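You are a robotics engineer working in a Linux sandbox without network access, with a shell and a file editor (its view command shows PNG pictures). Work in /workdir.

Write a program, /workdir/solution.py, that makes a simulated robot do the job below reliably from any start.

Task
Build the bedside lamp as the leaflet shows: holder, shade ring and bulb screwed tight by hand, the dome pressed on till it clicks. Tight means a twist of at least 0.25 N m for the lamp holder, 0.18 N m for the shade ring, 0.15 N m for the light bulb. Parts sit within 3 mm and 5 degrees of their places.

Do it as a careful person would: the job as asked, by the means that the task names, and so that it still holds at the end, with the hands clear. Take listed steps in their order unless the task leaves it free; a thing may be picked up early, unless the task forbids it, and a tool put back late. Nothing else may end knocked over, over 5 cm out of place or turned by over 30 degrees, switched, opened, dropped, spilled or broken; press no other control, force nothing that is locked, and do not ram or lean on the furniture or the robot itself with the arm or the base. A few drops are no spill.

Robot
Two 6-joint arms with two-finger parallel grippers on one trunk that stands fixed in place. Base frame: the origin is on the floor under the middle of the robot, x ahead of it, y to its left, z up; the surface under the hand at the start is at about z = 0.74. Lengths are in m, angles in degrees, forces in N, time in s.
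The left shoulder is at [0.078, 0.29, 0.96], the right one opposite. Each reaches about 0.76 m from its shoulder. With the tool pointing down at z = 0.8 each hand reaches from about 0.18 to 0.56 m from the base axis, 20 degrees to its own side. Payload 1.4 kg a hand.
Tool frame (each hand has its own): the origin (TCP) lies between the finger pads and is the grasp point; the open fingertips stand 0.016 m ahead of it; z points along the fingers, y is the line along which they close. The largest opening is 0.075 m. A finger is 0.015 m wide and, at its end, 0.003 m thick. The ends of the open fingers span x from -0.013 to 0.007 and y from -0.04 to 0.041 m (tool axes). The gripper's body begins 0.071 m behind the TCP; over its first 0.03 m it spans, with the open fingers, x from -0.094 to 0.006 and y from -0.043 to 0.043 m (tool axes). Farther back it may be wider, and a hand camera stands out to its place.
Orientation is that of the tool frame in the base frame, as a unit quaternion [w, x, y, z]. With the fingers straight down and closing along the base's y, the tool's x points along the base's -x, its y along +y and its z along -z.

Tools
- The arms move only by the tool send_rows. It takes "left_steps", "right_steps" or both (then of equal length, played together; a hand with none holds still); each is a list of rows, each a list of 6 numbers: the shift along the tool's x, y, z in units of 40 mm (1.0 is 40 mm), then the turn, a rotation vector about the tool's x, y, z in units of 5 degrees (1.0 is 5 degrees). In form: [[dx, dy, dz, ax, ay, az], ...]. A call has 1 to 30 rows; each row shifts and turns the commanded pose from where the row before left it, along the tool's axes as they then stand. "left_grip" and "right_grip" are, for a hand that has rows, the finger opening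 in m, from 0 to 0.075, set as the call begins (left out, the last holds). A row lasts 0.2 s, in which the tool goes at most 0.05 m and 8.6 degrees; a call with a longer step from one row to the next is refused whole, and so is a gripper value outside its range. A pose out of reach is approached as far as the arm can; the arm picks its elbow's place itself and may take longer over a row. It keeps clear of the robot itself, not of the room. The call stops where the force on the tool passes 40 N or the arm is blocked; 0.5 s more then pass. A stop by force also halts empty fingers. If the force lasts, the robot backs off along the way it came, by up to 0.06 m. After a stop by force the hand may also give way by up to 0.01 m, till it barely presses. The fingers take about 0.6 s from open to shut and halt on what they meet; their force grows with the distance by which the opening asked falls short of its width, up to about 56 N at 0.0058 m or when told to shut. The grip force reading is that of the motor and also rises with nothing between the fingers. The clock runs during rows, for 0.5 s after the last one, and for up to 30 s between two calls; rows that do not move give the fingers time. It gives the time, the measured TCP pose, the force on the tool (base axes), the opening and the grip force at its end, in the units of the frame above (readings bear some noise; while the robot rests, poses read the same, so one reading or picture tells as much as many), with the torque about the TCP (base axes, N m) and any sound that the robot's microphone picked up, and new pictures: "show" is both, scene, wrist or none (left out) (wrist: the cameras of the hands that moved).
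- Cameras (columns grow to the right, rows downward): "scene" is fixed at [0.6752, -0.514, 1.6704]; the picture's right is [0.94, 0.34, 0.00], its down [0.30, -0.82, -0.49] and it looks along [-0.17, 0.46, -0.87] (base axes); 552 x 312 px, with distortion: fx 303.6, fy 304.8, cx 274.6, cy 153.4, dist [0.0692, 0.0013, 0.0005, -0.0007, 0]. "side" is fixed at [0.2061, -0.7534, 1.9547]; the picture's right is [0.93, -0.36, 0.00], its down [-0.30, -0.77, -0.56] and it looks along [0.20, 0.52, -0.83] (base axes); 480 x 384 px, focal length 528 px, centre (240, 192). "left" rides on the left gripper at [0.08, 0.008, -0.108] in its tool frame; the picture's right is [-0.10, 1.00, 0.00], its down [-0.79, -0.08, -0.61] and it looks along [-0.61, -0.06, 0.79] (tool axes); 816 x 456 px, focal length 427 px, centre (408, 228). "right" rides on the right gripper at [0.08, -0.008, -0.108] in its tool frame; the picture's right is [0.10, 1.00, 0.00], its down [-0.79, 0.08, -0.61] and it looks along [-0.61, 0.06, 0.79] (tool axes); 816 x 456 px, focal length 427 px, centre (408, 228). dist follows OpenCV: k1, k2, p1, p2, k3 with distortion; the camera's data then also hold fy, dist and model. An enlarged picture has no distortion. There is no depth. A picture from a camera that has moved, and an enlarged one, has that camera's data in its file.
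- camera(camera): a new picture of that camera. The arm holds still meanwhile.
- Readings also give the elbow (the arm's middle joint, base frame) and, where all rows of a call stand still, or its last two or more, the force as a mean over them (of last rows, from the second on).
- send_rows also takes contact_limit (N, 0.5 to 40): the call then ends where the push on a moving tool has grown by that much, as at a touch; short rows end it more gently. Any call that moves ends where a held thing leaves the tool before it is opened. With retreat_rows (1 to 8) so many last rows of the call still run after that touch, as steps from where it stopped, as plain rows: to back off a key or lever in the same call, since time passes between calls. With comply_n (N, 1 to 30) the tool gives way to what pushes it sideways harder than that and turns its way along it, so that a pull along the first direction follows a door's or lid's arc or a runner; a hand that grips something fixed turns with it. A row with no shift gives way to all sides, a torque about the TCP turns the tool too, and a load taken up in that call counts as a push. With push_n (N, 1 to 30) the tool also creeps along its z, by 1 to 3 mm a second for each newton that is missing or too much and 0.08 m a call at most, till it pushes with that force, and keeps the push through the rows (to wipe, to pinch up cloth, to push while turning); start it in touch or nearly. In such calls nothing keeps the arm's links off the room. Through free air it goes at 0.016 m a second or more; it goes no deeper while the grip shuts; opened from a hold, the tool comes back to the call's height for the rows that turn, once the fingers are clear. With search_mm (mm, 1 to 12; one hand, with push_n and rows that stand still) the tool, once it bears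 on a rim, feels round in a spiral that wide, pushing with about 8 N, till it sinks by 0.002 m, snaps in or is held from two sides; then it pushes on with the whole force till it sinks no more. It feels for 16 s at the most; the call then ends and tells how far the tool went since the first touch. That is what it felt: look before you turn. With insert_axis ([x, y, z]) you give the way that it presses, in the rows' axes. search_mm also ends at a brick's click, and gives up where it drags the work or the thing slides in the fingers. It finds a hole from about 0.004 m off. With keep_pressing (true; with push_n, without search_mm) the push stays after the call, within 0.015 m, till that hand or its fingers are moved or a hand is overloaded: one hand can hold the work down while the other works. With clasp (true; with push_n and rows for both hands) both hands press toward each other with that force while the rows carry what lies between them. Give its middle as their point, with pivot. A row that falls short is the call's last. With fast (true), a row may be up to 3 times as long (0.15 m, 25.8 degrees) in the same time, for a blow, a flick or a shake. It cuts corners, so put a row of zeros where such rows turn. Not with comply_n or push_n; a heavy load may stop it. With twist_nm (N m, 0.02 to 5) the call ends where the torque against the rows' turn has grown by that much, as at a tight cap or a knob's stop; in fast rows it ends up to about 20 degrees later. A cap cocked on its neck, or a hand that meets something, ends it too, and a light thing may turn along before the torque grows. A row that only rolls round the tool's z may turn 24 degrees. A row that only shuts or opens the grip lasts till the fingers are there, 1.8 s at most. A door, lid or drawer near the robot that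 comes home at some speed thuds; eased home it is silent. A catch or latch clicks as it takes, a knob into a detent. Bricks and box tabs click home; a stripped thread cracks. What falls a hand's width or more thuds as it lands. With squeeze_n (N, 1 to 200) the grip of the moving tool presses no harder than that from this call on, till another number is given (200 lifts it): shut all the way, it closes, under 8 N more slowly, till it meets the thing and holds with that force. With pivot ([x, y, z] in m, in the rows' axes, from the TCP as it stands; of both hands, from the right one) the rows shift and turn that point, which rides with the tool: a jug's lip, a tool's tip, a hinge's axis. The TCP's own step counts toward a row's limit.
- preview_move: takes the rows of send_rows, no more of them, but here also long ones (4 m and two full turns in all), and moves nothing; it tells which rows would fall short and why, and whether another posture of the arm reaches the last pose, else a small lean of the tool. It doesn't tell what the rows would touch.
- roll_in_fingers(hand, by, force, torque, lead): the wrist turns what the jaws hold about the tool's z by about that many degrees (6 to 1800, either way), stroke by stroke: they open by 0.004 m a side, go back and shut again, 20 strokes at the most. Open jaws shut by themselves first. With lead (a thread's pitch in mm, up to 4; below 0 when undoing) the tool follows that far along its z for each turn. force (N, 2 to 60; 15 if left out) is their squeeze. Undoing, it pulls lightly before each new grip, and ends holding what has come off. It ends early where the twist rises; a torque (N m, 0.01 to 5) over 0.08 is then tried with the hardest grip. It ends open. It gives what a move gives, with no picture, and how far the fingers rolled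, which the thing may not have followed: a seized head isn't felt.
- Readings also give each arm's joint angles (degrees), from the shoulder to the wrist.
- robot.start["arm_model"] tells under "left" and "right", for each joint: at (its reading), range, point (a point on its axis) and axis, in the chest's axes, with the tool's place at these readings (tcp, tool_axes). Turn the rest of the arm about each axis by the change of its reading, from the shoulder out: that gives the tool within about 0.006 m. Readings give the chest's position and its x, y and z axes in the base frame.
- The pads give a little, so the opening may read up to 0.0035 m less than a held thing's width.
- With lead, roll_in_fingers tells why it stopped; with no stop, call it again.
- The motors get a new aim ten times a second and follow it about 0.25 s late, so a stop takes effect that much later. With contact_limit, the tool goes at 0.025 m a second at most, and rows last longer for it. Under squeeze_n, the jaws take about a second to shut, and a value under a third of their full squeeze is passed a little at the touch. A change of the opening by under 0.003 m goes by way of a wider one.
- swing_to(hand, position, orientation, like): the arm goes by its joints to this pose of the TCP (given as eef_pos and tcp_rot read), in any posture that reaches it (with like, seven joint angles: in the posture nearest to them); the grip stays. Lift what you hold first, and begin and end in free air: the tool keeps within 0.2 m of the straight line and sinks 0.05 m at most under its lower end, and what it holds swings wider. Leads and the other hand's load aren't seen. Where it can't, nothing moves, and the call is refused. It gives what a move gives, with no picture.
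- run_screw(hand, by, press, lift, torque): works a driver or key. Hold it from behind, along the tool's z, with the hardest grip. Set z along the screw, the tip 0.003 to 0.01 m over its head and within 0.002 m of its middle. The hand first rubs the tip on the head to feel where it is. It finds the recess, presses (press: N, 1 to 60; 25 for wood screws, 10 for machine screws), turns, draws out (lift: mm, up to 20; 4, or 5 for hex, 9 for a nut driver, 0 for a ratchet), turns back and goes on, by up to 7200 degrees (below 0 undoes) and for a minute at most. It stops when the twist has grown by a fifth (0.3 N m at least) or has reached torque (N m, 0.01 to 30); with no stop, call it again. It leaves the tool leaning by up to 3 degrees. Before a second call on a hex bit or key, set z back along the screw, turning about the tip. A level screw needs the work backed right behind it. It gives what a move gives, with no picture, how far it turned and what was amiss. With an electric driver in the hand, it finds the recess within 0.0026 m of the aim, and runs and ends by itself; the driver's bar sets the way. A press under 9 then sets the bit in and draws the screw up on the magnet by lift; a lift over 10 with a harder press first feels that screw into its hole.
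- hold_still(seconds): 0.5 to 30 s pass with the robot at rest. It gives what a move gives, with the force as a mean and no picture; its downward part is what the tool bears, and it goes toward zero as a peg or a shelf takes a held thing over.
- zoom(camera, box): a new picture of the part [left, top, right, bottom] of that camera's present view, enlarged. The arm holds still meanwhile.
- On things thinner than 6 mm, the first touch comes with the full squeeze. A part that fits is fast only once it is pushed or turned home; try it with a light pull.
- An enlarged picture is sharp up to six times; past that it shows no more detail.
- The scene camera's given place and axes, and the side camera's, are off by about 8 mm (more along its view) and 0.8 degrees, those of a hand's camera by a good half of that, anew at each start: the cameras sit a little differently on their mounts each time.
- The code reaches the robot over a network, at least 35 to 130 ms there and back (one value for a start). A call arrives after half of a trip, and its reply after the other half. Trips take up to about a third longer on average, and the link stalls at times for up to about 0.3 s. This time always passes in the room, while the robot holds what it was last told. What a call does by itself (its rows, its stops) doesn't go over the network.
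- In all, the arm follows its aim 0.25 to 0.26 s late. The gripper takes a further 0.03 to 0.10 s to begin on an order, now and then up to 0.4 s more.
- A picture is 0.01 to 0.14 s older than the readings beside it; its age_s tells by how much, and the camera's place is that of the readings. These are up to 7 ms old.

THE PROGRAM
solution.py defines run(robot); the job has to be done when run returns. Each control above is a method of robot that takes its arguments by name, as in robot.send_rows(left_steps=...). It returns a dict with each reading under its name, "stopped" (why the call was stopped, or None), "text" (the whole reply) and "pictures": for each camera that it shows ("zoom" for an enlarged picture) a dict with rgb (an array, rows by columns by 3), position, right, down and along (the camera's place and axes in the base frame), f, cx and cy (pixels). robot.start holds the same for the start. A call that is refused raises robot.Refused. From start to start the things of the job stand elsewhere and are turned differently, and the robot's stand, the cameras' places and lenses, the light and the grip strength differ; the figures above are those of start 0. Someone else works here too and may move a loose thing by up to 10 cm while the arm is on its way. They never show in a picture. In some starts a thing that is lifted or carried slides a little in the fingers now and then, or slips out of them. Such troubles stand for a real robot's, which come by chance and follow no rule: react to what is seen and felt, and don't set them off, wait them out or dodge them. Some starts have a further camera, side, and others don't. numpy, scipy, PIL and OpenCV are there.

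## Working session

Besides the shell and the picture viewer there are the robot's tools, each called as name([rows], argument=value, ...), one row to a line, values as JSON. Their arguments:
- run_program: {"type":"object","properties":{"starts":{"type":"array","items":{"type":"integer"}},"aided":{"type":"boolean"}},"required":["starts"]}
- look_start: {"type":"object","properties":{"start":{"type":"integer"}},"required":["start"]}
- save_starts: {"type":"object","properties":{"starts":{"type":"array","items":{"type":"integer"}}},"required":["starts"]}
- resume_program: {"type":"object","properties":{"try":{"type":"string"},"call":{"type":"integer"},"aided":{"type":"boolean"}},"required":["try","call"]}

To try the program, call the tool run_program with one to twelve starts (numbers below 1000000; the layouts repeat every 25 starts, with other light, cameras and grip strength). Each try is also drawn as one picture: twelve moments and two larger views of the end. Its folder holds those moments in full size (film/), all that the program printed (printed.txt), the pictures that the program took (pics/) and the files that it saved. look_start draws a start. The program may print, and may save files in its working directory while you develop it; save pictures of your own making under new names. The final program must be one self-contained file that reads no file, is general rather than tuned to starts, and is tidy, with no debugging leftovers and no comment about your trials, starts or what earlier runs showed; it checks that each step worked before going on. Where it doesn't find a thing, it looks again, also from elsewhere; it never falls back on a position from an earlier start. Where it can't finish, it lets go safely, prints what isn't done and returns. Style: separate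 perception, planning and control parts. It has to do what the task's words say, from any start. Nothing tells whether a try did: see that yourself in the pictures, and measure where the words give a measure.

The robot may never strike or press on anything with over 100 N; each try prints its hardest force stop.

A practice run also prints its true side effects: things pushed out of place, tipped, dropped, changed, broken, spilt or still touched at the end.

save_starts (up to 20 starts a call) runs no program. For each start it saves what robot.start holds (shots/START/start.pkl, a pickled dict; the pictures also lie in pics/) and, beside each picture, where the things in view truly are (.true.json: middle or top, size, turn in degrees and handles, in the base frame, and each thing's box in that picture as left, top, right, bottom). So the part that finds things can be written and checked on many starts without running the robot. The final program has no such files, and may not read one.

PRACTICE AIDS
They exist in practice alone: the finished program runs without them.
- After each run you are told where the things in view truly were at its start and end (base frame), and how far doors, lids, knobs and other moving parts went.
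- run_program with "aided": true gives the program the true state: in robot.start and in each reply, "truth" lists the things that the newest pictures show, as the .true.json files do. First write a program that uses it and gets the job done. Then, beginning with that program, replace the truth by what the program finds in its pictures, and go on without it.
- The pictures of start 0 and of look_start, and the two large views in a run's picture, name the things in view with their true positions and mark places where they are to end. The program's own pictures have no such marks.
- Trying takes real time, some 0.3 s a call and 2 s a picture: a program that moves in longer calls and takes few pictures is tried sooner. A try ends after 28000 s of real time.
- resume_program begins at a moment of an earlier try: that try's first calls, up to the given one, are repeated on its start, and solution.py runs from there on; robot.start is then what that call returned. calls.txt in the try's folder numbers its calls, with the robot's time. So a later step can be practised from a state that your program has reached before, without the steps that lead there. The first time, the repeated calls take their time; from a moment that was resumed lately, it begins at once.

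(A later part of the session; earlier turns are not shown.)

```bash
cd /workdir; cat src/d_move.py
```

```text
# ======================================================================================
# Control
# ======================================================================================

class Hand:
    """Moves one arm. Each joint stops short of its aim by a friction band, so aims are set that much ahead."""

    BACKLASH = 0.15 * DEG
    STIFFNESS = np.array([80, 80, 80, 20, 10, 10])
    JERKINESS = np.array([0.1, 0.2, 0.25, 0.2, 0.13, 0.1]) * DEG

    def __init__(self, robot, rig):
        self.robot, self.rig, self.side = robot, rig, rig.side
        self.band = np.array([0.4, 1.35, 0.75, 0.92, 0.66, 0.52]) * DEG
        self.lead, self.slack = np.zeros(6), 0.0
        self.held = self.grasp = None
        self.unsure = False
        self.joints = self.aim = rig.chain.measured(robot.start, self.side)
        self.command = rig.chain.pose(self.aim)
        self.note(robot.start)

    @property
    def posture(self):
        return np.array([self.joints, np.concatenate([[self.slack], np.clip((self.aim - self.joints) / self.band, -3, 3)[1:]])])

    @property
    def sag(self):
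        """How far a load or a contact holds each joint back, beyond its friction."""
        return self.aim - self.joints - self.lead

    @property
    def pose(self):
        return self.rig.tool(self.posture)

    @property
    def load(self):
        """What the hand holds, as it lies in the room."""
        return self.held.carried(*self.pose)

    @property
    def body(self):
        return Gripper(self.pose, self.opening, 3 * MM)

    def note(self, reply):
        joints = self.rig.chain.measured(reply, self.side)
        self.slack = np.clip(self.slack + (joints - self.joints)[0] / self.BACKLASH, -1, 1)
        self.joints, self.reply = joints, reply
        self.opening = reply[self.side + "_finger_gap"]
        self.force, self.torque = np.array(reply[self.side + "_wrist_force"]), np.array(reply[self.side + "_wrist_torque"])

    def rows(self, aims):
        """Rows that lead through the aims. The robot rounds a row to 0.1 mm and 0.01 degrees; the next one makes up for that."""
        aims = np.vstack([self.aim, aims])
        while True:
            goals, axes = self.rig.chain.pose(aims)
            long = np.flatnonzero((length(np.diff(goals, axis=0)) > 0.045) | (length(turn_vector(inverse(axes[:-1]) @ axes[1:])) > 8 * DEG))
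            if not len(long):
                break
            aims = np.insert(aims, long + 1, (aims[long] + aims[long + 1]) / 2, 0)
        (position, rotation), rows = self.command, []
        for goal, wanted in zip(goals[1:], axes[1:]):
            shift, twist = np.round((goal - position) @ rotation, 4), np.round(turn_vector(rotation.T @ wanted) / DEG, 2)
            position, rotation = position + rotation @ shift, rotation @ turn(twist * DEG)
            rows.append([*shift / 0.04, *twist / 5])
        return rows, (position, rotation)

    def send(self, rows, **options):
        if "grip" in options:
            options[self.side + "_grip"] = float(options.pop("grip"))
        reply = self.robot.send_rows(**{self.side + "_steps": np.asarray(rows, float).tolist()}, **options)
        self.note(reply)
        stopped = reply["stopped"] or "out of reach" in reply["text"]
        if stopped:
            self.aim, self.lead, self.command = self.joints, np.zeros(6), self.rig.chain.pose(self.joints)
            self.unsure = True
        return stopped

    def follow(self, path, rest=2, keep=1.0, **options):
        """Drives the joints through a list of readings, keeping up a share of the present strain. Gives the reason if it was stopped."""
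        path = np.vstack([self.joints, path])
        steps = np.diff(path, axis=0)
        lead, aims = self.lead, [self.joints + self.lead]
        for k, step in enumerate(steps):
            lead = np.where(np.abs(step) > 1e-5, np.sign(step) * self.band, lead)
            if k == 0 and np.abs(lead - self.lead).max() > 0.3 * DEG:
                aims.append(path[0] + 0.85 * lead + 0.15 * self.lead)
            aims.append(path[k + 1] + lead)
        sag = self.sag * keep
        stopped = self.play(np.array(aims[1:] + aims[-1:] * rest) + sag, **options)
        if not stopped:
            driven, way = np.abs(steps).max(0) > 1e-5, np.sign(lead)
            excess = (self.aim - self.joints - sag - lead) * way
            turned = driven & (way * self.lead < -0.7 * self.band) & (np.abs(steps).sum(0) < 8 * DEG) & (np.abs(excess) < 0.6 * DEG)
            self.band = np.clip(self.band + 0.08 * excess * turned, 0.2 * DEG, 1.9 * DEG)
            self.lead = np.where(driven, way * (self.band + 0.4 * np.clip(excess, -0.2 * DEG, 0.2 * DEG)), lead)
        return stopped

    def play(self, aims, **options):
        """Sends the arm's aim through a list of joint angles."""
        rows, command = self.rows(aims)
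        for first in range(0, len(rows), 30):
            stopped = self.send(rows[first:first + 30], **options)
            if stopped:
                return stopped
        self.aim, self.command = aims[-1], command
        return None

    def relax(self):
        """Takes back the strain that a load or a contact has built up."""
        self.play(np.linspace(self.aim, self.joints, 4)[1:])
        self.lead = np.clip(self.aim - self.joints, -self.band, self.band)

    def recount(self):
        """In free air there is no strain: if some shows after a stop, the count of the aim is off. Tells whether it was."""
        self.unsure = np.abs(self.sag).max() > (1.2 if self.unsure else 4) * DEG
        if self.unsure:
            self.aim = self.joints + self.lead
            self.command = self.rig.chain.pose(self.aim)
        return self.unsure

    def readings_for(self, joints):
        """The readings at which the links stand at these play-free angles, coming from where they are."""
        play = self.rig.errors[Rig.PLAY]
        links = np.vstack([self.joints + self.posture[1] * play, joints])
        taken, readings = self.posture[1], []
        for link, step in zip(links[1:], np.diff(links, axis=0)):
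            taken = np.where(np.abs(step) > 0.02 * DEG, np.sign(step), taken)
            readings.append(link - taken * play)
        return np.array(readings)

    def travel(self, way, **options):
        """Moves briskly along straight joint-space legs, easing in and out."""
        way = np.vstack([self.joints, way])
        fine = np.vstack([np.linspace(a, b, 20, endpoint=False) for a, b in zip(way, way[1:])] + [way[-1]])
        position, rotation = self.rig.chain.pose(fine)
        effort = np.maximum(length(np.diff(position, axis=0)) / 0.03, length(turn_vector(inverse(rotation[:-1]) @ rotation[1:])) / (6.5 * DEG))
        effort = np.concatenate([[0], np.cumsum(effort)])
        share = np.linspace(0, 1, int(1.25 * effort[-1]) + 4)[1:]
        marks = effort[-1] * (share - 0.1 * np.sin(2 * np.pi * share))
        return self.follow(self.readings_for(np.stack([np.interp(marks, effort, column) for column in fine.T], 1)), **options)

    def slide(self, position, rotation=None, pace=6 * MM, **options):
        """Moves the tool along a straight line, a pace per row."""
        here, now = self.pose
        twist = turn_vector((now if rotation is None else rotation) @ now.T)
        share = np.linspace(0, 1, int(max(length(position - here) / pace, length(twist) / (3 * DEG))) + 2)[1:, None]
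        joints, room = self.rig.solve(here + share * (position - here), turn(share * twist) @ now, self.joints)
        if room.min() < 0:
            raise Trouble("a pose is out of the %s arm's reach" % self.side)
        return self.follow(self.readings_for(joints), **options)

    def wind(self, grasp, thing, first, last, lead=0.0, **options):
        """Turns a grasp about a thing's axis from one spin to another, following a thread of that lead per turn."""
        spins = np.linspace(first, last, int(abs(last - first) / (7.5 * DEG)) + 2)[1:]
        positions, rotations = grasp.poses(thing, spins)
        joints, room = self.rig.solve(positions + np.outer(spins - first, thing.axis) * lead / (2 * np.pi), rotations)
        if room.min() < 0 or self.follow(self.readings_for(joints), keep=0, **options):
            raise Trouble("the %s hand cannot turn the %s" % (self.side, thing.name))

    def bear_down(self, force):
        """Adds the strain at which the held part presses straight down with so much more force."""
        points, axes = self.rig.frames(self.joints)[2:]
        strain = np.cross(axes, self.load.middle - points) @ (-force * UP) / self.STIFFNESS
        return self.play(np.linspace(self.aim, self.aim + strain, 4)[[1, 2, 3, 3]])

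    def settle(self, position, rotation, point=np.zeros(3), across=0.5 * MM, upright=1.0 * MM, turned=0.7 * DEG, along=UP, tries=8):
        """Nudges a point of the tool to where this pose has it, each time with the joints that promise most.

        across is the miss allowed beside a steep line of direction along, and upright the miss in height.
        """
        weight = np.diag(1 / np.array([across, across, upright] + [turned] * 3))
        weight[:2, 2] = -along[:2] / along[2] / across
        choices = (np.arange(1, 64)[:, None] >> np.arange(6) & 1).astype(float)
        sag = self.sag
        for attempt in range(tries + 1):
            here, now = self.pose
            spot = here + now @ point
            miss = weight @ np.concatenate([position + rotation @ point - spot, turn_vector(rotation @ now.T)])
            if max(length(miss[:2]), abs(miss[2]), length(miss[3:])) < 1 or attempt == tries or np.abs(self.sag - sag).max() > 1.5 * DEG:
                break
            points, axes = self.rig.frames(self.joints)[2:]
            effect = weight @ np.hstack([np.cross(axes, spot - points), axes]).T
            effects = effect * choices[:, None]
            steps = np.linalg.solve(inverse(effects) @ effects + np.eye(6) / (3 * DEG) ** 2, (miss @ effects)[..., None])[..., 0]
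            noise = (length(effect.T) * self.JERKINESS) ** 2 * np.where(steps * self.lead < 0, 2, 1) * choices
            step = steps[(length(miss - steps @ effect.T) ** 2 + noise.sum(1)).argmin()]
            taken = self.posture[1]
            self.follow([self.joints + step - np.where(step != 0, np.sign(step) - taken, 0) * self.rig.errors[Rig.PLAY]], rest=1)
        return length(miss)

    @property
    def fall(self):
        """How the held part's underside moves for each radian of the shoulder's lowering joint."""
        points, axes = self.rig.frames(self.joints)[2:]
        return np.cross(axes[1], self.load.position - points[1])

    def sink(self, depth, push=1.0 * DEG):
        """Lowers the held part by the shoulder alone, which keeps it on a known line; the other joints are left to yield.

        It goes on until the part is down that far, or the shoulder's strain has grown by push. Tells whether it got there.
        """
        goal, shoulder = self.load.position[2] - depth, np.eye(6)[1] * -np.sign(depth * self.fall[2])
        sag, lead = self.sag, shoulder * self.band
        aim, self.lead = self.aim + lead - self.lead, lead
        while True:
            left = (self.load.position[2] - goal) * np.sign(depth)
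            if left < 0.5 * MM or (aim - self.joints - lead - sag) @ shoulder > push:
                return left < 0.5 * MM
            step = np.clip(left, 2 * MM, 12 * MM)
            if self.play(np.linspace(0.15 * self.aim + 0.85 * aim, aim + shoulder * step / abs(self.fall[2]), int(step / (1.5 * MM)) + 2)):
                return False
            aim = self.aim

    def grip(self, opening, squeeze=200, rows=1):
        return self.send(np.zeros((rows, 6)), grip=opening, squeeze_n=squeeze)

    def look(self, target=None, magnification=1.8):
        """A picture from the hand camera, enlarged round a target if one is given."""
        if target is None:
            picture = self.robot.camera(camera=self.side)["pictures"][self.side]
        else:
            whole = self.robot.start["pictures"][self.side]
            position, axes = self.rig.camera(self.posture)
            local, size = (target - position) @ axes, np.array(whole["rgb"].shape[1::-1])
            half = np.round(size / magnification / 2)
            middle = np.clip(np.round(local[:2] / local[2] * whole["f"] + size / 2), half, size - half)
            picture = self.robot.zoom(camera=self.side, box=[int(v) for v in (*(middle - half), *(middle + half))])["pictures"]["zoom"]
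        return View(picture, self.rig, self.posture, self.opening)
```

```bash
cd /workdir; cat src/e_job.py
```

```text
# ======================================================================================
# The job
# ======================================================================================

class Step:
    """One step of the leaflet. Heights are given in millimetres above the table.

    seat is where the part's underside ends; it is led in at its own height tip over a mouth of the lamp,
    and is caught once it has sunk by lead_in. watch is the elevation from which the other camera sees that.
    A part that is screwed has a thread's lead per turn, and the twist at which it counts as tight.
    """

    def __init__(self, name, seat, mouth, pitches, tip=0, lead_in=3, watch=12, squeeze=20, lead=0, twist=None):
        self.name, self.pitches, self.squeeze, self.twist, self.lead = name, pitches, squeeze, twist, lead * MM
        self.seat, self.mouth, self.tip, self.lead_in, self.watch = seat * MM, mouth * MM, tip * MM, lead_in * MM, watch * DEG


LEANING = (30, 40, 20, 46, 10, 0)
STEPS = [Step("cover", 2, 142, (42, 34, 50, 26, 18), tip=14.5, squeeze=35, watch=8),
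         Step("collar", 36, 142, LEANING),
         Step("sleeve", 47, 142, LEANING),
         Step("bead", 87, 142, LEANING),
         Step("collar", 111, 142, LEANING),
         Step("spacer", 122, 142, LEANING),
         Step("holder", 132, 142, LEANING, lead_in=2.5, lead=1.5, twist=0.25),
         Step("shade", 147, 175.6, (20, 35, 5, 50), watch=10, squeeze=45),
         Step("ring", 149, 175.6, LEANING, lead_in=1.5, watch=24, lead=2, twist=0.18),
         Step("bulb", 150, 175.6, LEANING, lead_in=8, watch=24, lead=3.6, twist=0.15),
         Step("dome", 181.3, 186.3, (40, 30, 50, 20, 60), lead_in=1, watch=8, squeeze=45)]


PARKED = np.array([-50, -5, 110, 50, 90, 0]) * DEG


class Job:
    def __init__(self, robot):
        self.robot = robot
        self.hands = [Hand(robot, Rig(robot.start, side)) for side in SIDES]
        self.calibration = Calibration([hand.rig for hand in self.hands])
        self.loose, self.lamp, self.wall = [], [], np.zeros((0, 3))

    # ---- Knowing where things are ----

    def things(self, *but):
        return [thing for thing in self.loose + self.lamp if thing not in but]

    def partner(self, hand):
        return self.hands[hand is self.hands[0]]

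    def look(self, hand, target=None):
        view, partner = hand.look(target), self.partner(hand)
        view.blinds.append(partner.body)
        return view

    def survey(self):
        for hand in self.hands:
            hand.travel([PARKED], grip=OPEN)
        self.loose = self.first_look()
        self.wall = outskirts(self.loose, [hand.rig.base for hand in self.hands])
        middle = np.mean([thing.position for thing in self.loose], 0)
        for hand in self.hands:
            views = []
            for joints in survey_postures(hand.rig, middle):
                hand.travel([joints], rest=4)
                views.append(self.look(hand))
            hand.travel([PARKED])
            found = find_fingers(hand.rig, views)
            for number, view in enumerate(views):
                view.refresh()
                if number < 2:
                    align_view(view, self.loose)
                self.learn(view, 3 * MM)
            log(hand.side, 'fingers', round(found, 2), hand.rig.errors[:6] / DEG, hand.rig.errors[18:21] * 1000, hand.rig.errors[21:24] / DEG)  #dev
        foot = next(thing for thing in self.loose if thing.name == "foot")
        self.loose.remove(foot)
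        self.lamp = [foot.moved(foot.position)]

    def learn(self, view, spread=1.5 * MM):
        """Improves the calibration with the loose things that a view shows."""
        for thing in self.loose:
            fit = Fit(view, [thing], spread, self.things(thing))
            if fit.count > 25 and fit.support > 0.55:
                self.calibration.add(thing, fit)
        self.calibration.solve(4)
        view.refresh()

    def shift_lamp(self, shift):
        self.lamp = [thing.moved(thing.position + shift * [1, 1, 0]) for thing in self.lamp]

    def check_grip(self, hand, view, pivot=None):
        """Finds how the held part lies in the fingers."""
        if abs(hand.opening - hand.grasp.width + 1.5 * MM) > 3 * MM:
            raise Trouble("the %s is not in the fingers" % hand.held.name)
        fit = fit_in_hand(view, hand.load, self.lamp, pivot)
        log('  inhand', (fit.thing.within(*hand.pose).middle - hand.held.middle) * 1000, np.cross(hand.held.axis, fit.thing.within(*hand.pose).axis) / DEG, 'sup', round(fit.support, 2), fit.count, 'gap', hand.opening * 1000)  #dev
        snap(view, [fit.thing], hand.held.name + '_held')  #dev
        if fit.support < 0.4:
            raise Trouble("the %s is not seen in the fingers" % hand.held.name)
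        hand.held = fit.thing.within(*hand.pose)
        return fit

    # ---- Getting about ----

    def space(self, hand, *but, partner_parked=False):
        partner = self.partner(hand)
        return Space(hand.rig, self.things(*but), self.wall, partner.rig.frames(PARKED if partner_parked else partner.joints))

    def park(self, hand):
        if np.abs(hand.joints - PARKED).max() > 5 * DEG:
            self.goto(hand, PARKED)

    def goto(self, hand, joints, **options):
        for _ in range(3):
            way = self.space(hand).route(hand.joints, joints, max(hand.opening, options.get("grip", 0)), hand.held)
            if hand.travel(way, **options):
                raise Trouble("the %s arm was stopped on its way" % hand.side)
            if hand.held is not None or not hand.recount():
                return
            log('RECOUNT', hand.side, (hand.joints - joints) / DEG)  #dev

    def make_room(self, hand, joints):
        """Parks the other arm if it is near where this one is going."""
        partner = self.partner(hand)
        way = np.linspace(hand.joints, joints, 8)
        if Space(hand.rig, [], self.wall[:0], partner.rig.frames(partner.joints)).clearance(way, OPEN, table=False).min() < 0.035:
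            self.park(partner)

    # ---- Picking up ----

    def plan_pick(self, things, step, stops):
        """The hand, thing, grasp and spin that suit both the picking and the stops that follow."""
        best = None
        for hand in self.hands:
            there = self.space(hand, *self.lamp, *things, partner_parked=True)
            for grasp in grasps_for(step.name, step.pitches):
                later = there.choose(grasp, stops, grasp.opening, False)
                merit = later and later[0] + (0.3 * len(there.sweep(grasp, stops)) if step.twist else 0)
                for thing in things if later else ():
                    here = self.space(hand, thing, partner_parked=True)
                    now = here.choose(grasp, [thing, thing.moved(thing.position + UP * 0.04)], grasp.opening, False)
                    if now and (best is None or now[0] + merit > best[0]):
                        best = now[0] + merit, hand, thing, grasp, now[1]
        if best is None:
            raise Trouble("no hand can take the %s" % things[0].name)
        return best[1:]

    def reach_for(self, hand, thing, grasp, spin):
        """Brings the open fingers round a thing. Gives the thing as this hand sees it."""
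        position, rotation = grasp.poses(thing, spin)
        back = rotation @ grasp.retreat
        joints = hand.rig.solve(position + back * 0.05, rotation)[0]
        self.make_room(hand, joints)
        self.goto(hand, joints, grip=grasp.opening, rest=3)
        view = self.look(hand)
        self.learn(view)
        fit = Fit(view, [thing], [4 * MM, 4 * MM, 2 * MM], self.things(thing))
        log('PICK', thing.name, hand.side, 'cost', grasp.cost, 'q', joints / DEG, 'local', (fit.thing.position - thing.position) * 1000, 'sup', round(fit.support, 2), fit.count)  #dev
        snap(view, [fit.thing], thing.name + '_hover')  #dev
        if fit.support < 0.45:
            raise Trouble("the %s is not where it was" % thing.name)
        position, rotation = grasp.poses(fit.thing, spin)
        hand.slide(position + back * 10 * MM + UP * 2 * MM, rotation, rest=3)
        return self.close_in(hand, fit.thing, grasp, spin)

    def close_in(self, hand, thing, grasp, spin):
        """Looks at a thing from just off the grasp, and moves into the grasp."""
        view = self.look(hand)
        fit = Fit(view, [thing], 2 * MM, [other for other in self.things() if length(other.position - thing.position) > 0.015])
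        snap(view, [fit.thing], thing.name + '_near')  #dev
        log('  near', (fit.thing.position - thing.position) * 1000, round(fit.support, 2), fit.count)  #dev
        if fit.support < 0.45:
            raise Trouble("the %s is not between the fingers" % thing.name)
        position, rotation = grasp.poses(fit.thing, spin)
        if length(position - hand.pose[0]) > 4 * MM:
            hand.slide(position + UP * MM, rotation, pace=3 * MM)
        hand.settle(position, rotation, across=1.2 * MM, upright=1 * MM, turned=1.5 * DEG, tries=6)
        log('  at', (hand.pose[0] - position) * 1000, short(hand))  #dev
        return fit.thing

    def take(self, hand, thing, grasp, squeeze):
        """Shuts the fingers on a thing that they stand round."""
        hand.grip(0, squeeze)
        hand.grip(0, squeeze, rows=2)
        held = thing.within(*hand.pose)
        held.position[1] = grasp.held(thing).position[1]
        hand.held, hand.grasp = held, grasp

    def pick(self, things, step, stops):
        hand, thing, grasp, spin = self.plan_pick(things, step, stops)
        seen = self.reach_for(hand, thing, grasp, spin)
        self.take(hand, seen, grasp, step.squeeze)
        self.loose.remove(thing)
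        position, rotation = hand.pose
        for _ in range(2):
            hand.slide(position + UP * 0.035, rotation, rest=3)
            if hand.pose[0][2] > position[2] + 0.03:
                break
        log('  up', (hand.pose[0] - position) * 1000, 'strain', hand.sag / DEG, short(hand))  #dev
        self.check_grip(hand, self.look(hand))
        return hand

    def let_go(self, hand, back=0.05):
        hand.grip(hand.grasp.opening, rows=2)
        position, rotation = hand.pose
        hand.held = None
        hand.slide(position + rotation @ hand.grasp.retreat * back, rotation, rest=3)

    # ---- Putting a part on the lamp ----

    @property
    def top(self):
        return max(thing.at(thing.shape.height)[2] for thing in self.lamp) - TABLE

    def on_lamp(self, name, height):
        return Thing(name, self.lamp[0].at(height))

    def upright_pose(self, hand, point, height):
        """The tool's pose that stands the held part upright, with its own height at a point."""
        rotation = turn_onto(hand.load.axis, UP) @ hand.pose[1]
        return point - rotation @ hand.held.at(height), rotation

    def measure(self, hand, step, mouth, watcher):
        """Lets one hand's camera tell where the lamp's mouth is from the held part."""
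        if watcher is hand:
            view = self.look(hand)
            part = self.check_grip(hand, view, step.tip)
        else:
            view = self.look(watcher, (mouth.point - UP * 0.06 + hand.load.middle) / 2)
            part = Fit(view, [hand.load], 2.5 * MM, self.things(), 1 * DEG, step.tip)
        tip = hand.load.at(step.tip)
        shift = part.point + mouth.point - tip - self.lamp[0].at(step.mouth)
        spread = np.sqrt(np.diag(mouth.covariance)) + 0.7 * MM
        lamp = Fit(view, [thing.moved(thing.position + shift) for thing in self.lamp], spread, self.loose + [part.thing], 0.6 * DEG, step.mouth)
        if min(part.support, lamp.support) > 0.45 and lamp.count > 20:
            mouth.sight(tip, part, lamp)
        log('    view', 'own' if watcher is hand else 'obs', (part.point - lamp.point) * 1000, 'sup', round(part.support, 2), part.count, round(lamp.support, 2), lamp.count, 'tilt', part.thing.axis[:2] / DEG, '=>', (tip - mouth.point) * 1000, '+-', np.sqrt(np.diag(mouth.covariance)) * 1000, 'true', true_offset(self, step))  #dev
        snap(view, [part.thing] + lamp.things, step.name + ('_own' if watcher is hand else '_obs'))  #dev

    def gauge(self, hand, step, mouth):
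        """Measures with both cameras, moving the watching one if need be, until the mouth's place is sure."""
        watcher = self.partner(hand)
        self.measure(hand, step, mouth, hand)
        for attempt in range(4):
            eye = watcher.rig.camera(watcher.posture)[0]
            if attempt or length(np.cross(unit(mouth.point - eye), watcher.pose[1][:, 2])) > 0.5 or length(mouth.point - eye) > 0.42:
                post = self.space(watcher).lookout(mouth.point, step.watch, mouth.doubt, self.loose, watcher.joints)
                self.goto(watcher, post, grip=OPEN, rest=3)
            self.measure(hand, step, mouth, watcher)
            if length(mouth.doubt) < 0.45 * MM:
                return
        if length(mouth.doubt) > 1.2 * MM:
            raise Trouble("the lamp is not seen under the %s" % step.name)

    def lead_in(self, hand, step):
        """Carries the held part over the lamp and lets it into its mouth. Gives the mouth's place for this arm."""
        grasp, entry = Grasp.of(hand.held, hand.grasp.width), step.mouth - step.tip
        stops = [self.on_lamp(step.name, height) for height in (self.top + 0.015, entry, max(step.seat, entry - 0.08))]
        space = self.space(hand, *self.lamp, partner_parked=True)
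        choice = space.choose(grasp, stops, grasp.opening, False, space.sweep(grasp, stops)[:2] if step.twist else SPINS)
        if choice is None:
            raise Trouble("the %s cannot be brought to the lamp" % step.name)
        self.make_room(hand, choice[2][0])
        self.goto(hand, choice[2][0], rest=3)
        log('MATE', step.name, choice[2][1] / DEG)  #dev
        mouth = Estimate(self.lamp[0].at(step.mouth), 3 * MM)
        self.gauge(hand, step, mouth)
        for attempt in range(4):
            for _ in range(6):
                offset, line = hand.load.at(step.tip) - mouth.point, hand.fall / hand.fall[2]
                if length(offset - line * offset[2]) < 1.1 * MM and 0.5 * MM < offset[2] < 9 * MM and hand.load.axis[2] > np.cos(2.2 * DEG):
                    break
                before = hand.pose[0]
                position, rotation = self.upright_pose(hand, mouth.point + line * np.clip(offset[2], 4 * MM, 6 * MM), step.tip)
                if length(position - before) > 6 * MM:
                    hand.slide(position, rotation)
                miss = hand.settle(position, rotation, hand.held.at(step.tip), across=0.8 * MM, upright=2.5 * MM, turned=1.5 * DEG, along=line, tries=6)
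                log('  settled', miss, short(hand))  #dev
                mouth.blur(0.15 * MM + 0.02 * length(hand.pose[0] - before))
                self.gauge(hand, step, mouth)
            hand.sink(offset[2] + step.lead_in + 2 * MM)
            log('  sunk', (hand.load.at(step.tip) - mouth.point) * 1000, short(hand))  #dev
            mouth.blur(0.25 * MM)
            self.gauge(hand, step, mouth)
            if mouth.point[2] - hand.load.at(step.tip)[2] > step.lead_in - 0.5 * MM:
                return mouth.point
            hand.sink(-12 * MM)
            mouth.blur(1.5 * MM)
            self.gauge(hand, step, mouth)
        raise Trouble("the %s did not go on" % step.name)

    def slide_on(self, step):
        """Threads a part on and lets it down to its seat."""
        hand = self.pick_for(step)
        mouth = self.lead_in(hand, step)
        lowest = max(step.seat + 1 * MM, step.mouth - deepest(hand.held, 5 * MM))
        goal = mouth + UP * (lowest - step.mouth)
        for point in np.linspace(hand.load.position, goal, int(length(goal - hand.load.position) / 0.04) + 2)[1:]:
            hand.slide(*self.upright_pose(hand, point * UP + goal * [1, 1, 0], 0))
            log('  down', (hand.load.position - point) * 1000, short(hand))  #dev
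        log('  drop', (lowest - step.seat) * 1000)  #dev
        self.let_go(hand)
        self.lamp.append(self.on_lamp(step.name, step.seat))
        self.check_seat(hand, step)

    def check_seat(self, hand, step):
        view = self.look(hand)
        fit = Fit(view, self.lamp[:-1], [2 * MM, 2 * MM, 1 * MM], self.loose + self.lamp[-1:])
        part = Fit(view, [self.lamp[-1].moved(fit.thing.at(step.seat))], [0.5 * MM, 0.5 * MM, 4 * MM], self.loose + fit.things)
        log('SEAT', step.name, (part.thing.position - fit.thing.at(step.seat)) * 1000, round(part.support, 2), round(fit.support, 2), tru(self.robot.last, 'foot', step.name))  #dev
        snap(view, fit.things + [part.thing], step.name + '_seat')  #dev

    def pick_for(self, step):
        entry = step.mouth - step.tip
        stops = [self.on_lamp(step.name, height) for height in (self.top + 0.02, max(step.seat, entry - 0.08))]
        return self.pick([thing for thing in self.loose if thing.name == step.name], step, stops)
```

```bash
cd /workdir; cat dev/harness.py dev/exp.py
```

```text
# dev only
import pickle, time, sys
sys.path.insert(0,'/workdir/dev')
np.set_printoptions(linewidth=200,suppress=True,precision=1)
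NAMES={'lamp foot':'foot','foot cover':'cover','brass collar':'collar','wooden sleeve':'sleeve','green bead':'bead','dark spacer':'spacer','lamp holder':'holder','lamp shade':'shade','shade ring':'ring','light bulb':'bulb','opal dome':'dome','bulb stand':'stand'}
def true_things(truth):
    return [Thing(NAMES[t['name']],t['centre'][:2]+[t['foot_top_z'][0]]) for t in truth if t['name'] in NAMES]
def show(view,things,name=None,gamma=0.6,others=()):
    im=(255*(view.rgb/255)**gamma).astype(np.uint8)
    for t in things:
        P,N=view.outline(t,[o for o in list(things)+list(others) if o is not t],spacing=4)
        for u in view.project(P).round().astype(int): im[u[1],u[0]]=(255,0,0)
    if name: cv2.imwrite(name,im[...,::-1])
    return im
def short(h):
    r=h.reply;side=h.side
    return f"t {r['clock']} F {r[side+'_wrist_force']} M {r[side+'_wrist_torque']} gap {r[side+'_finger_gap']} "+(str(r['stopped'])[:80] if r['stopped'] else '')+' | '.join(l for l in r['text'].split('\n') if not l.startswith(('left_','right_','chest','clock','left joints','right joints','truth','stopped')))[:200]
T0=time.time()
import os
LOGF=open('log.txt','w') if '/runs/' in os.getcwd() else sys.stdout
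def log(*a): print(*[round(x,2) if isinstance(x,float) else x for x in a],flush=True,file=LOGF)
SN=[0]
def snap(view,things,tag):
    SN[0]+=1;cv2.imwrite(f'v{SN[0]:03d}_{tag}.jpg',show(view,things)[...,::-1],[cv2.IMWRITE_JPEG_QUALITY,92])
    if KEEP:
        import copy;v=copy.copy(view);v.image=None;dump((v,things),f'v{SN[0]:03d}_{tag}.pkl')
KEEP=True
def true_offset(job,step):
    T=true_things(job.robot.last.get('truth',[]));F=[t for t in T if t.name=='foot'] or [t for t in true_things(job.robot.known.values()) if t.name=='foot']
    A=[t for t in T if t.name==step.name]
    if not F or not A: return None
    m=F[0].at(step.mouth);return min((a.at(step.tip)-m for a in A),key=length)*1000
def tru(r,*names):
    return '; '.join(f"{NAMES.get(t['name'])} {np.array(t['centre'][:2]+[t['foot_top_z'][0]])*1000} tilt {t['tilt']} yaw {t['yaw']}" for t in r.get('truth',[]) if NAMES.get(t['name']) in names)
class Counting:
    def __init__(s,robot,n=0): s.r=robot;s.n=n;s.start=robot.start;s.Refused=robot.Refused;s.last=robot.start;s.known={t['name']:t for t in robot.start.get('truth',[])};s.spent={}
    def __getattr__(s,k):
        f=getattr(s.r,k)
        def g(*a,**kw):
            s.n+=1;t=time.time();r=f(*a,**kw);s.spent[k]=s.spent.get(k,0)+np.array([1,time.time()-t])
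            odd=' | '.join(l for l in r['text'].split('\n') if l and not l.startswith(('left_','right_','chest','clock','left joints','right joints','truth','picture','left camera','right camera')))
            if odd and k=='send_rows': log('  TEXT',r['clock'],odd[:500])
            if r.get('truth'): s.last=r;s.known.update({t['name']:t for t in r['truth']})
            return r
        return g
def dump(obj,name):
    import types
    m=sys.modules.setdefault(Thing.__module__,types.ModuleType('m'));m.__dict__.update({k:v for k,v in globals().items() if isinstance(v,type)})
    class P(pickle.Pickler):
        def persistent_id(s,o): return 'robot' if isinstance(o,Counting) else ('S'+[k for k in SHAPES if SHAPES[k] is o][0]) if isinstance(o,Shape) and o in SHAPES.values() else None
    P(open(name,'wb')).dump(obj)
def undump(name,robot):
    class U(pickle.Unpickler):
        def persistent_load(s,p): return robot if p=='robot' else SHAPES[p[1:]]
        def find_class(s,m,n): return globals()[n] if n in globals() and not m.startswith(('numpy','scipy')) else super().find_class(m,n)
    return U(open(name,'rb')).load()
def T(job,*names):
    job.robot.camera(camera='scene');return tru(job.robot.last,*names)
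def first_look_dev(job):
    tiles=[job.robot.zoom(camera='scene',box=[x,y,x+212,y+120])['pictures']['zoom'] for y in (0,96,192) for x in (0,170,340)]
    pickle.dump((tiles,job.robot.start.get('truth')),open('tiles.pkl','wb'))
    return true_things(job.robot.start['truth'])
KD=[]
def kd(hand):
    KD.append(np.concatenate([hand.joints,hand.aim,hand.force,hand.torque,[hand.side=='left']]));np.save('kd.npy',KD)
Job.first_look=first_look_dev
def screw(job,step,over,turns=16):
    hand=job.pick_for(step)
    mouth=job.lead_in(hand,step)
    job.park(job.partner(hand))
    log('IN',T(job,'foot',step.name))
    total=0
    part=hand.load.moved(mouth*[1,1,0]+hand.load.position*UP,UP)
    spins=job.space(hand,*job.lamp).sweep(hand.grasp,[part,part.moved(job.lamp[0].at(step.seat))])
    log('strokes of',len(spins)*6,hand.side)
    base=.08;loaded=0
    while total<turns*2*np.pi:
        grasp=Grasp.of(hand.held,hand.grasp.width)
        spin=spins[0]+wrap(turn_vector(hand.pose[1]@grasp.rotation.T)[2]-spins[0]);rec=[];z0=part.position[2];tight=False;twist=0.3*step.twist*(loaded>0)
        while spin>spins[-1]+1*DEG and not tight:
            angle=min(spin-spins[-1],np.clip((over-twist)/0.015,4,20)*DEG if not loaded else 4*DEG)
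            hand.wind(grasp,part.moved(part.position-UP*1.5*MM),spin,spin-angle,step.lead,rest=0)
            spin-=angle;total+=angle;part=part.moved(part.position-UP*step.lead*angle/2/np.pi)
            twist=hand.torque[2]-base;kd(hand)
            rec.append('%.0f'%(twist*100))
            if twist>.09:
                loaded+=angle;log('   tight %.0f %.2f'%(total/DEG,twist),(hand.load.position-part.position)*1000,short(hand),T(job,'foot',step.name))
            tight=twist>over or loaded>70*DEG
        log(' str %.0f'%(total/DEG),'z %.1f'%(z0*1000),*rec,(hand.load.position-part.position)*1000,hand.sag/DEG,'t',hand.reply['clock'])
        if tight: break
        hand.relax()
        hand.grip(hand.grasp.opening,rows=1)
        hand.wind(hand.grasp,part,spin,spins[0],rest=3)
        part=job.close_in(hand,part,hand.grasp,spins[0])
        log('  regrip',T(job,'foot',step.name))
        job.take(hand,part,hand.grasp,step.squeeze)
    hand.relax();job.let_go(hand);job.lamp.append(job.on_lamp(step.name,step.seat))
    log('DONE',T(job,'foot',step.name));job.check_seat(hand,step)
def dome(job,step):
    hand=job.pick_for(step)
    try: mouth=job.lead_in(hand,step)
    except Trouble as e: log('TROUBLE',e);hand.sink(14*MM)
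    log('IN',T(job,'foot','shade',step.name))
    p0=hand.load.position
    for k in range(9):
        st=hand.bear_down(4);kd(hand)
        log('  press',4*k+4,(hand.load.position-p0)*1000,hand.load.axis[:2]/DEG,hand.sag/DEG,short(hand),T(job,'foot','shade',step.name))
        if st or 'click' in hand.reply['text']: break
    hand.relax();hand.relax();log('rel',short(hand))
    job.let_go(hand);job.lamp.append(job.on_lamp(step.name,step.seat));job.check_seat(hand,step)
def run(robot):
    start=int(os.getcwd().split('start')[-1])
    robot=Counting(robot);job=Job(robot)
    try:
        job.survey()
        if start in(14,5):
            for step in STEPS[:6]: job.slide_on(step)
        screw(job,STEPS[6],.36)
        job.slide_on(STEPS[7])
        screw(job,STEPS[8],{12:.6,20:.45}.get(start,.27))
        screw(job,STEPS[9],{12:.3,20:.6}.get(start,.23))
        dome(job,STEPS[10])
    except Trouble as e: print('Trouble',e)
    finally: log('real',time.time()-T0,'cpu',time.process_time(),robot.spent)
```

```bash
cd /workdir/runs; for s in 14; do echo == $s; wc -l 037_start$s/log.txt; grep -n "" 037_start$s/log.txt | sed -n '/PICK holder/,$p' | grep -v "view \|inhand\|TEXT" | cut -c1-260; done
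```

```text
== 14
243 037_start14/log.txt
140:PICK holder right cost 0.0 q [ 10.5  -4.6 148.5  11.9  73.2 -35.5] local [ 1.7  2.7 -2. ] sup 0.84 310
141:  near [ 0.3 -0.9  0.2] 0.84 275
142:  at [-0.7 -0.2  0. ] t 530.9 F [-0.6, -0.9, 1.5] M [0.04, 0.06, 0.05] gap 0.0588 
143:  up [ 0.  -0.2 37.9] strain [ 0.1  0.1 -0.3 -0.1 -0.1 -0.1] t 536.8 F [-1.2, 0.3, -2.9] M [-0.04, -0.03, -0.03] gap 0.0353 
145:MATE holder [ 22.9  38.   67.4  69.6  61.6 -82.1]
149:  settled 1.01 t 560.2 F [2.5, 1.5, -0.6] M [-0.06, 0.01, 0.02] gap 0.0353 
153:  sunk [-0.3  0.5 -2.6] t 570.8 F [-7.0, -3.5, 1.5] M [0.08, -0.58, -0.06] gap 0.0354 
157:IN foot [457. -85. 740.] tilt 0 yaw -91.0; holder [457. -85. 878.] tilt 0 yaw -27.0
158:strokes of 180 right
159: str 166 z 877.3 1 -1 0 1 4 0 3 3 -1 [ 0.5 -2.1  0.1] [ 0.1  0.   0.1  0.1 -0.3  1.9] t 594.0
160:  near [-0.7  0.   0. ] 0.86 328
161:  at [0.  0.2 0.5] t 604.1 F [-4.2, -1.4, -0.4] M [-0.03, -0.05, -0.06] gap 0.0597 
162:  regrip foot [457. -85. 740.] tilt 0 yaw -91.0; holder [457. -85. 877.] tilt 0 yaw 168.0
163: str 341 z 876.7 0 0 2 -1 -2 3 -2 3 1 [ 1.7 -3.1 -0.3] [ 0.   0.4 -0.7  1.  -0.5  2.3] t 618.9
164:  near [-0.1  0.1  0.1] 0.88 328
165:  at [ 0.  -0.4  0.6] t 629.6 F [-4.9, -1.2, -1.5] M [-0.02, -0.06, 0.06] gap 0.0588 
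166:  regrip foot [457. -85. 740.] tilt 0 yaw -91.0; holder [457. -85. 876.] tilt 0 yaw -7.0
167: str 516 z 876.0 -1 -1 -1 3 2 1 -2 0 0 [ 1.3 -3.1 -0.5] [ 0.2  0.1 -0.   0.2 -0.3  1.5] t 644.5
168:  near [-0.2  0.  -0.1] 0.91 326
169:  at [-0.9 -0.2 -0.7] t 659.2 F [-6.2, -2.5, -1.0] M [-0.06, -0.01, -0.01] gap 0.059 
170:  regrip foot [457. -85. 740.] tilt 0 yaw -91.0; holder [457. -85. 876.] tilt 0 yaw 180.0
171: str 690 z 875.2 0 -2 1 -3 2 1 -1 -3 1 [ 1.2 -2.8 -0.1] [ 0.1  0.3 -0.3  0.5 -0.1  1.5] t 674.2
172:  near [ 0.3 -0.1 -0.1] 0.9 328
173:  at [-0.5 -0.8 -0.1] t 688.0 F [-4.2, -1.2, -0.1] M [-0.01, -0.05, 0.02] gap 0.0586 
174:  regrip foot [457. -85. 740.] tilt 0 yaw -91.0; holder [457. -85. 875.] tilt 0 yaw 7.0
175: str 865 z 874.4 -3 -3 -3 1 0 -2 -3 1 0 [ 0.9 -2.5 -0.1] [ 0.1  0.4 -0.5  0.6 -0.2  1.6] t 702.8
176:  near [0.  0.2 0.2] 0.88 324
177:  at [-0.8 -0.  -0.8] t 712.3 F [-1.1, 0.0, 0.2] M [-0.07, 0.02, -0.05] gap 0.0592 
178:  regrip foot [457. -85. 740.] tilt 0 yaw -91.0; holder [457. -85. 874.] tilt 0 yaw -165.0
179: str 1040 z 873.8 3 1 -2 2 2 4 2 -1 -1 [ 1.4 -3.2 -0.1] [ 0.   0.3 -0.3  0.6 -0.4  1.9] t 727.4
180:  near [-0.3 -0.1 -0.1] 0.85 324
181:  at [ 0.4 -0.9  0.8] t 737.0 F [-7.1, -0.3, -0.8] M [0.03, 0.01, -0.03] gap 0.0586 
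182:  regrip foot [457. -85. 740.] tilt 0 yaw -91.0; holder [457. -85. 874.] tilt 0 yaw 20.0
183: str 1214 z 873.0 3 2 2 -1 5 0 -2 -4 -3 [ 1.2 -3.1 -0.4] [ 0.1 -0.   0.1  0.  -0.3  1.6] t 751.9
184:  near [0.2 0.  0.1] 0.86 327
185:  at [ 0.2 -1.1 -0. ] t 761.6 F [-6.1, -1.7, -1.8] M [0.04, 0.0, -0.01] gap 0.0589 
186:  regrip foot [457. -85. 740.] tilt 0 yaw -91.0; holder [457. -85. 873.] tilt 0 yaw -154.0
187: str 1389 z 872.4 2 2 1 4 1 0 3 -1 1 [ 1.  -3.1 -0.5] [ 0.2  0.1 -0.   0.1 -0.3  1.5] t 775.8
188:  near [-0.1 -0.1  0.1] 0.86 333
189:  at [0.6 0.6 0.6] t 786.8 F [-1.4, -0.3, -0.2] M [-0.04, 0.01, 0.03] gap 0.0591 
190:  regrip foot [457. -85. 740.] tilt 0 yaw -91.0; holder [457. -85. 872.] tilt 0 yaw 32.0
191:   tight 1449 0.26 [ 2.   0.4 -0.6] t 794.1 F [4.2, -0.2, 0.3] M [-0.04, 0.08, 0.34] gap 0.0354  foot [457. -85. 740.] tilt 0 yaw -91.0; holder [457. -85. 872.] tilt 0 yaw -25.0
192:   tight 1457 0.24 [ 3.5  1.3 -0.7] t 795.7 F [5.4, 1.9, 0.3] M [0.01, 0.15, 0.32] gap 0.0352  foot [457. -85. 740.] tilt 0 yaw -91.0; holder [457. -85. 872.] tilt 0 yaw -28.0
193:   tight 1461 0.28 [ 3.3  1.1 -0.8] t 796.6 F [5.8, 1.4, 1.6] M [0.12, 0.17, 0.36] gap 0.0352  foot [457. -85. 740.] tilt 0 yaw -91.0; holder [457. -85. 872.] tilt 0 yaw -31.0
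194:   tight 1465 0.42 [ 3.8  1.2 -0.6] t 797.5 F [5.0, -0.4, 1.2] M [0.03, 0.12, 0.5] gap 0.0352  foot [457. -85. 740.] tilt 0 yaw -91.0; holder [457. -85. 872.] tilt 0 yaw -35.0
195: str 1465 z 871.8 -1 5 26 6 24 28 42 [ 3.8  1.2 -0.6] [ 0.1  0.  -0.1  0.8  0.9  2.6] t 797.5
196:DONE foot [457. -85. 740.] tilt 0 yaw -91.0; holder [457. -85. 872.] tilt 0 yaw -35.0
197:SEAT holder [ 0.7  0.8 -0.2] 0.75 0.92 foot [457. -85. 740.] tilt 0 yaw -91.0; holder [457. -85. 872.] tilt 0 yaw -35.0
198:PICK shade right cost 0.0 q [-19.6  41.6  86.6  29.1  72.6  10. ] local [ 1.  -0.1 -0.5] sup 0.78 258
199:  near [-0.   0.1  0.4] 0.78 285
200:  at [ 0.   0.1 -0.1] t 820.6 F [-3.0, 1.1, 1.0] M [-0.01, 0.09, -0.04] gap 0.0242 
201:  up [ 2.7 -1.  36.3] strain [-0.2 -0.4 -0.  -0.2 -0.4  0.2] t 827.6 F [-0.9, -0.5, -1.4] M [-0.09, 0.06, -0.02] gap 0.0024 
203:MATE shade [12.2 27.7 79.  52.7 69.3  2.4]
207:  settled 0.98 t 843.4 F [0.3, -0.2, 0.4] M [-0.07, 0.02, -0.02] gap 0.0024 
211:  sunk [ -1.3   0.4 -10.1] t 849.7 F [-2.9, -0.7, -1.4] M [-0.02, -0.04, -0.01] gap 0.0024 
215:  down [-0.   0.6  3.9] t 852.3 F [5.0, 1.6, -0.1] M [-0.08, 0.05, -0.05] gap 0.0024 
216:  drop 1.0
217:SEAT shade [-0.1  0.5  1.4] 0.87 0.78 foot [457. -85. 740.] tilt 0 yaw -91.0; shade [456. -85. 888.] tilt 0 yaw -101.0
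218:PICK ring right cost 0.0 q [ 14.4  12.2 137.4   1.5  98.1  10.7] local [ 1.6  0.  -1.3] sup 0.89 213
219:  near [ 0.1  0.1 -0.3] 0.88 214
220:  at [-2.  -1.8  0.8] t 871.1 F [-4.4, 0.3, 12.1] M [-0.03, 0.12, -0.15] gap 0.0713 
221:  up [ 4.9  3.3 36.5] strain [ 0.2  0.3 -0.2 -0.3  0.2  0.3] t 877.2 F [-0.3, -0.6, -2.5] M [-0.02, -0.04, -0.03] gap 0.0503 
223:MATE ring [ 22.6  35.   69.6  66.3  61.5 -73.1]
227:  settled 1.06 t 906.4 F [3.9, 1.2, 0.7] M [0.03, 0.05, 0.01] gap 0.0503 
231:  settled 1.16 t 911.5 F [3.2, 1.1, -0.5] M [-0.05, 0.0, -0.03] gap 0.0503 
235:  sunk [-0.1  0.4 -3.1] t 923.7 F [-4.2, -1.3, 4.1] M [-0.06, -0.05, -0.02] gap 0.0503 
239:IN foot [457. -85. 740.] tilt 0 yaw -91.0; ring [457. -84. 913.] tilt 1 yaw -84.0
240:strokes of 174 right
241: str 151 z 913.0 -4 -7 -4 -4 -3 -3 -7 -6 [-0.9 -1.7 -3.7] [ 0.1 -0.  -0.4  0.1  0.   0.2] t 944.0
242:  near [-0.5 -0.6  1.1] 0.28 194
243:real 1323.66 cpu 76.64 {'send_rows': array([ 429. , 1078.6]), 'zoom': array([41. , 37.6]), 'camera': array([101. ,  86.8])}
```

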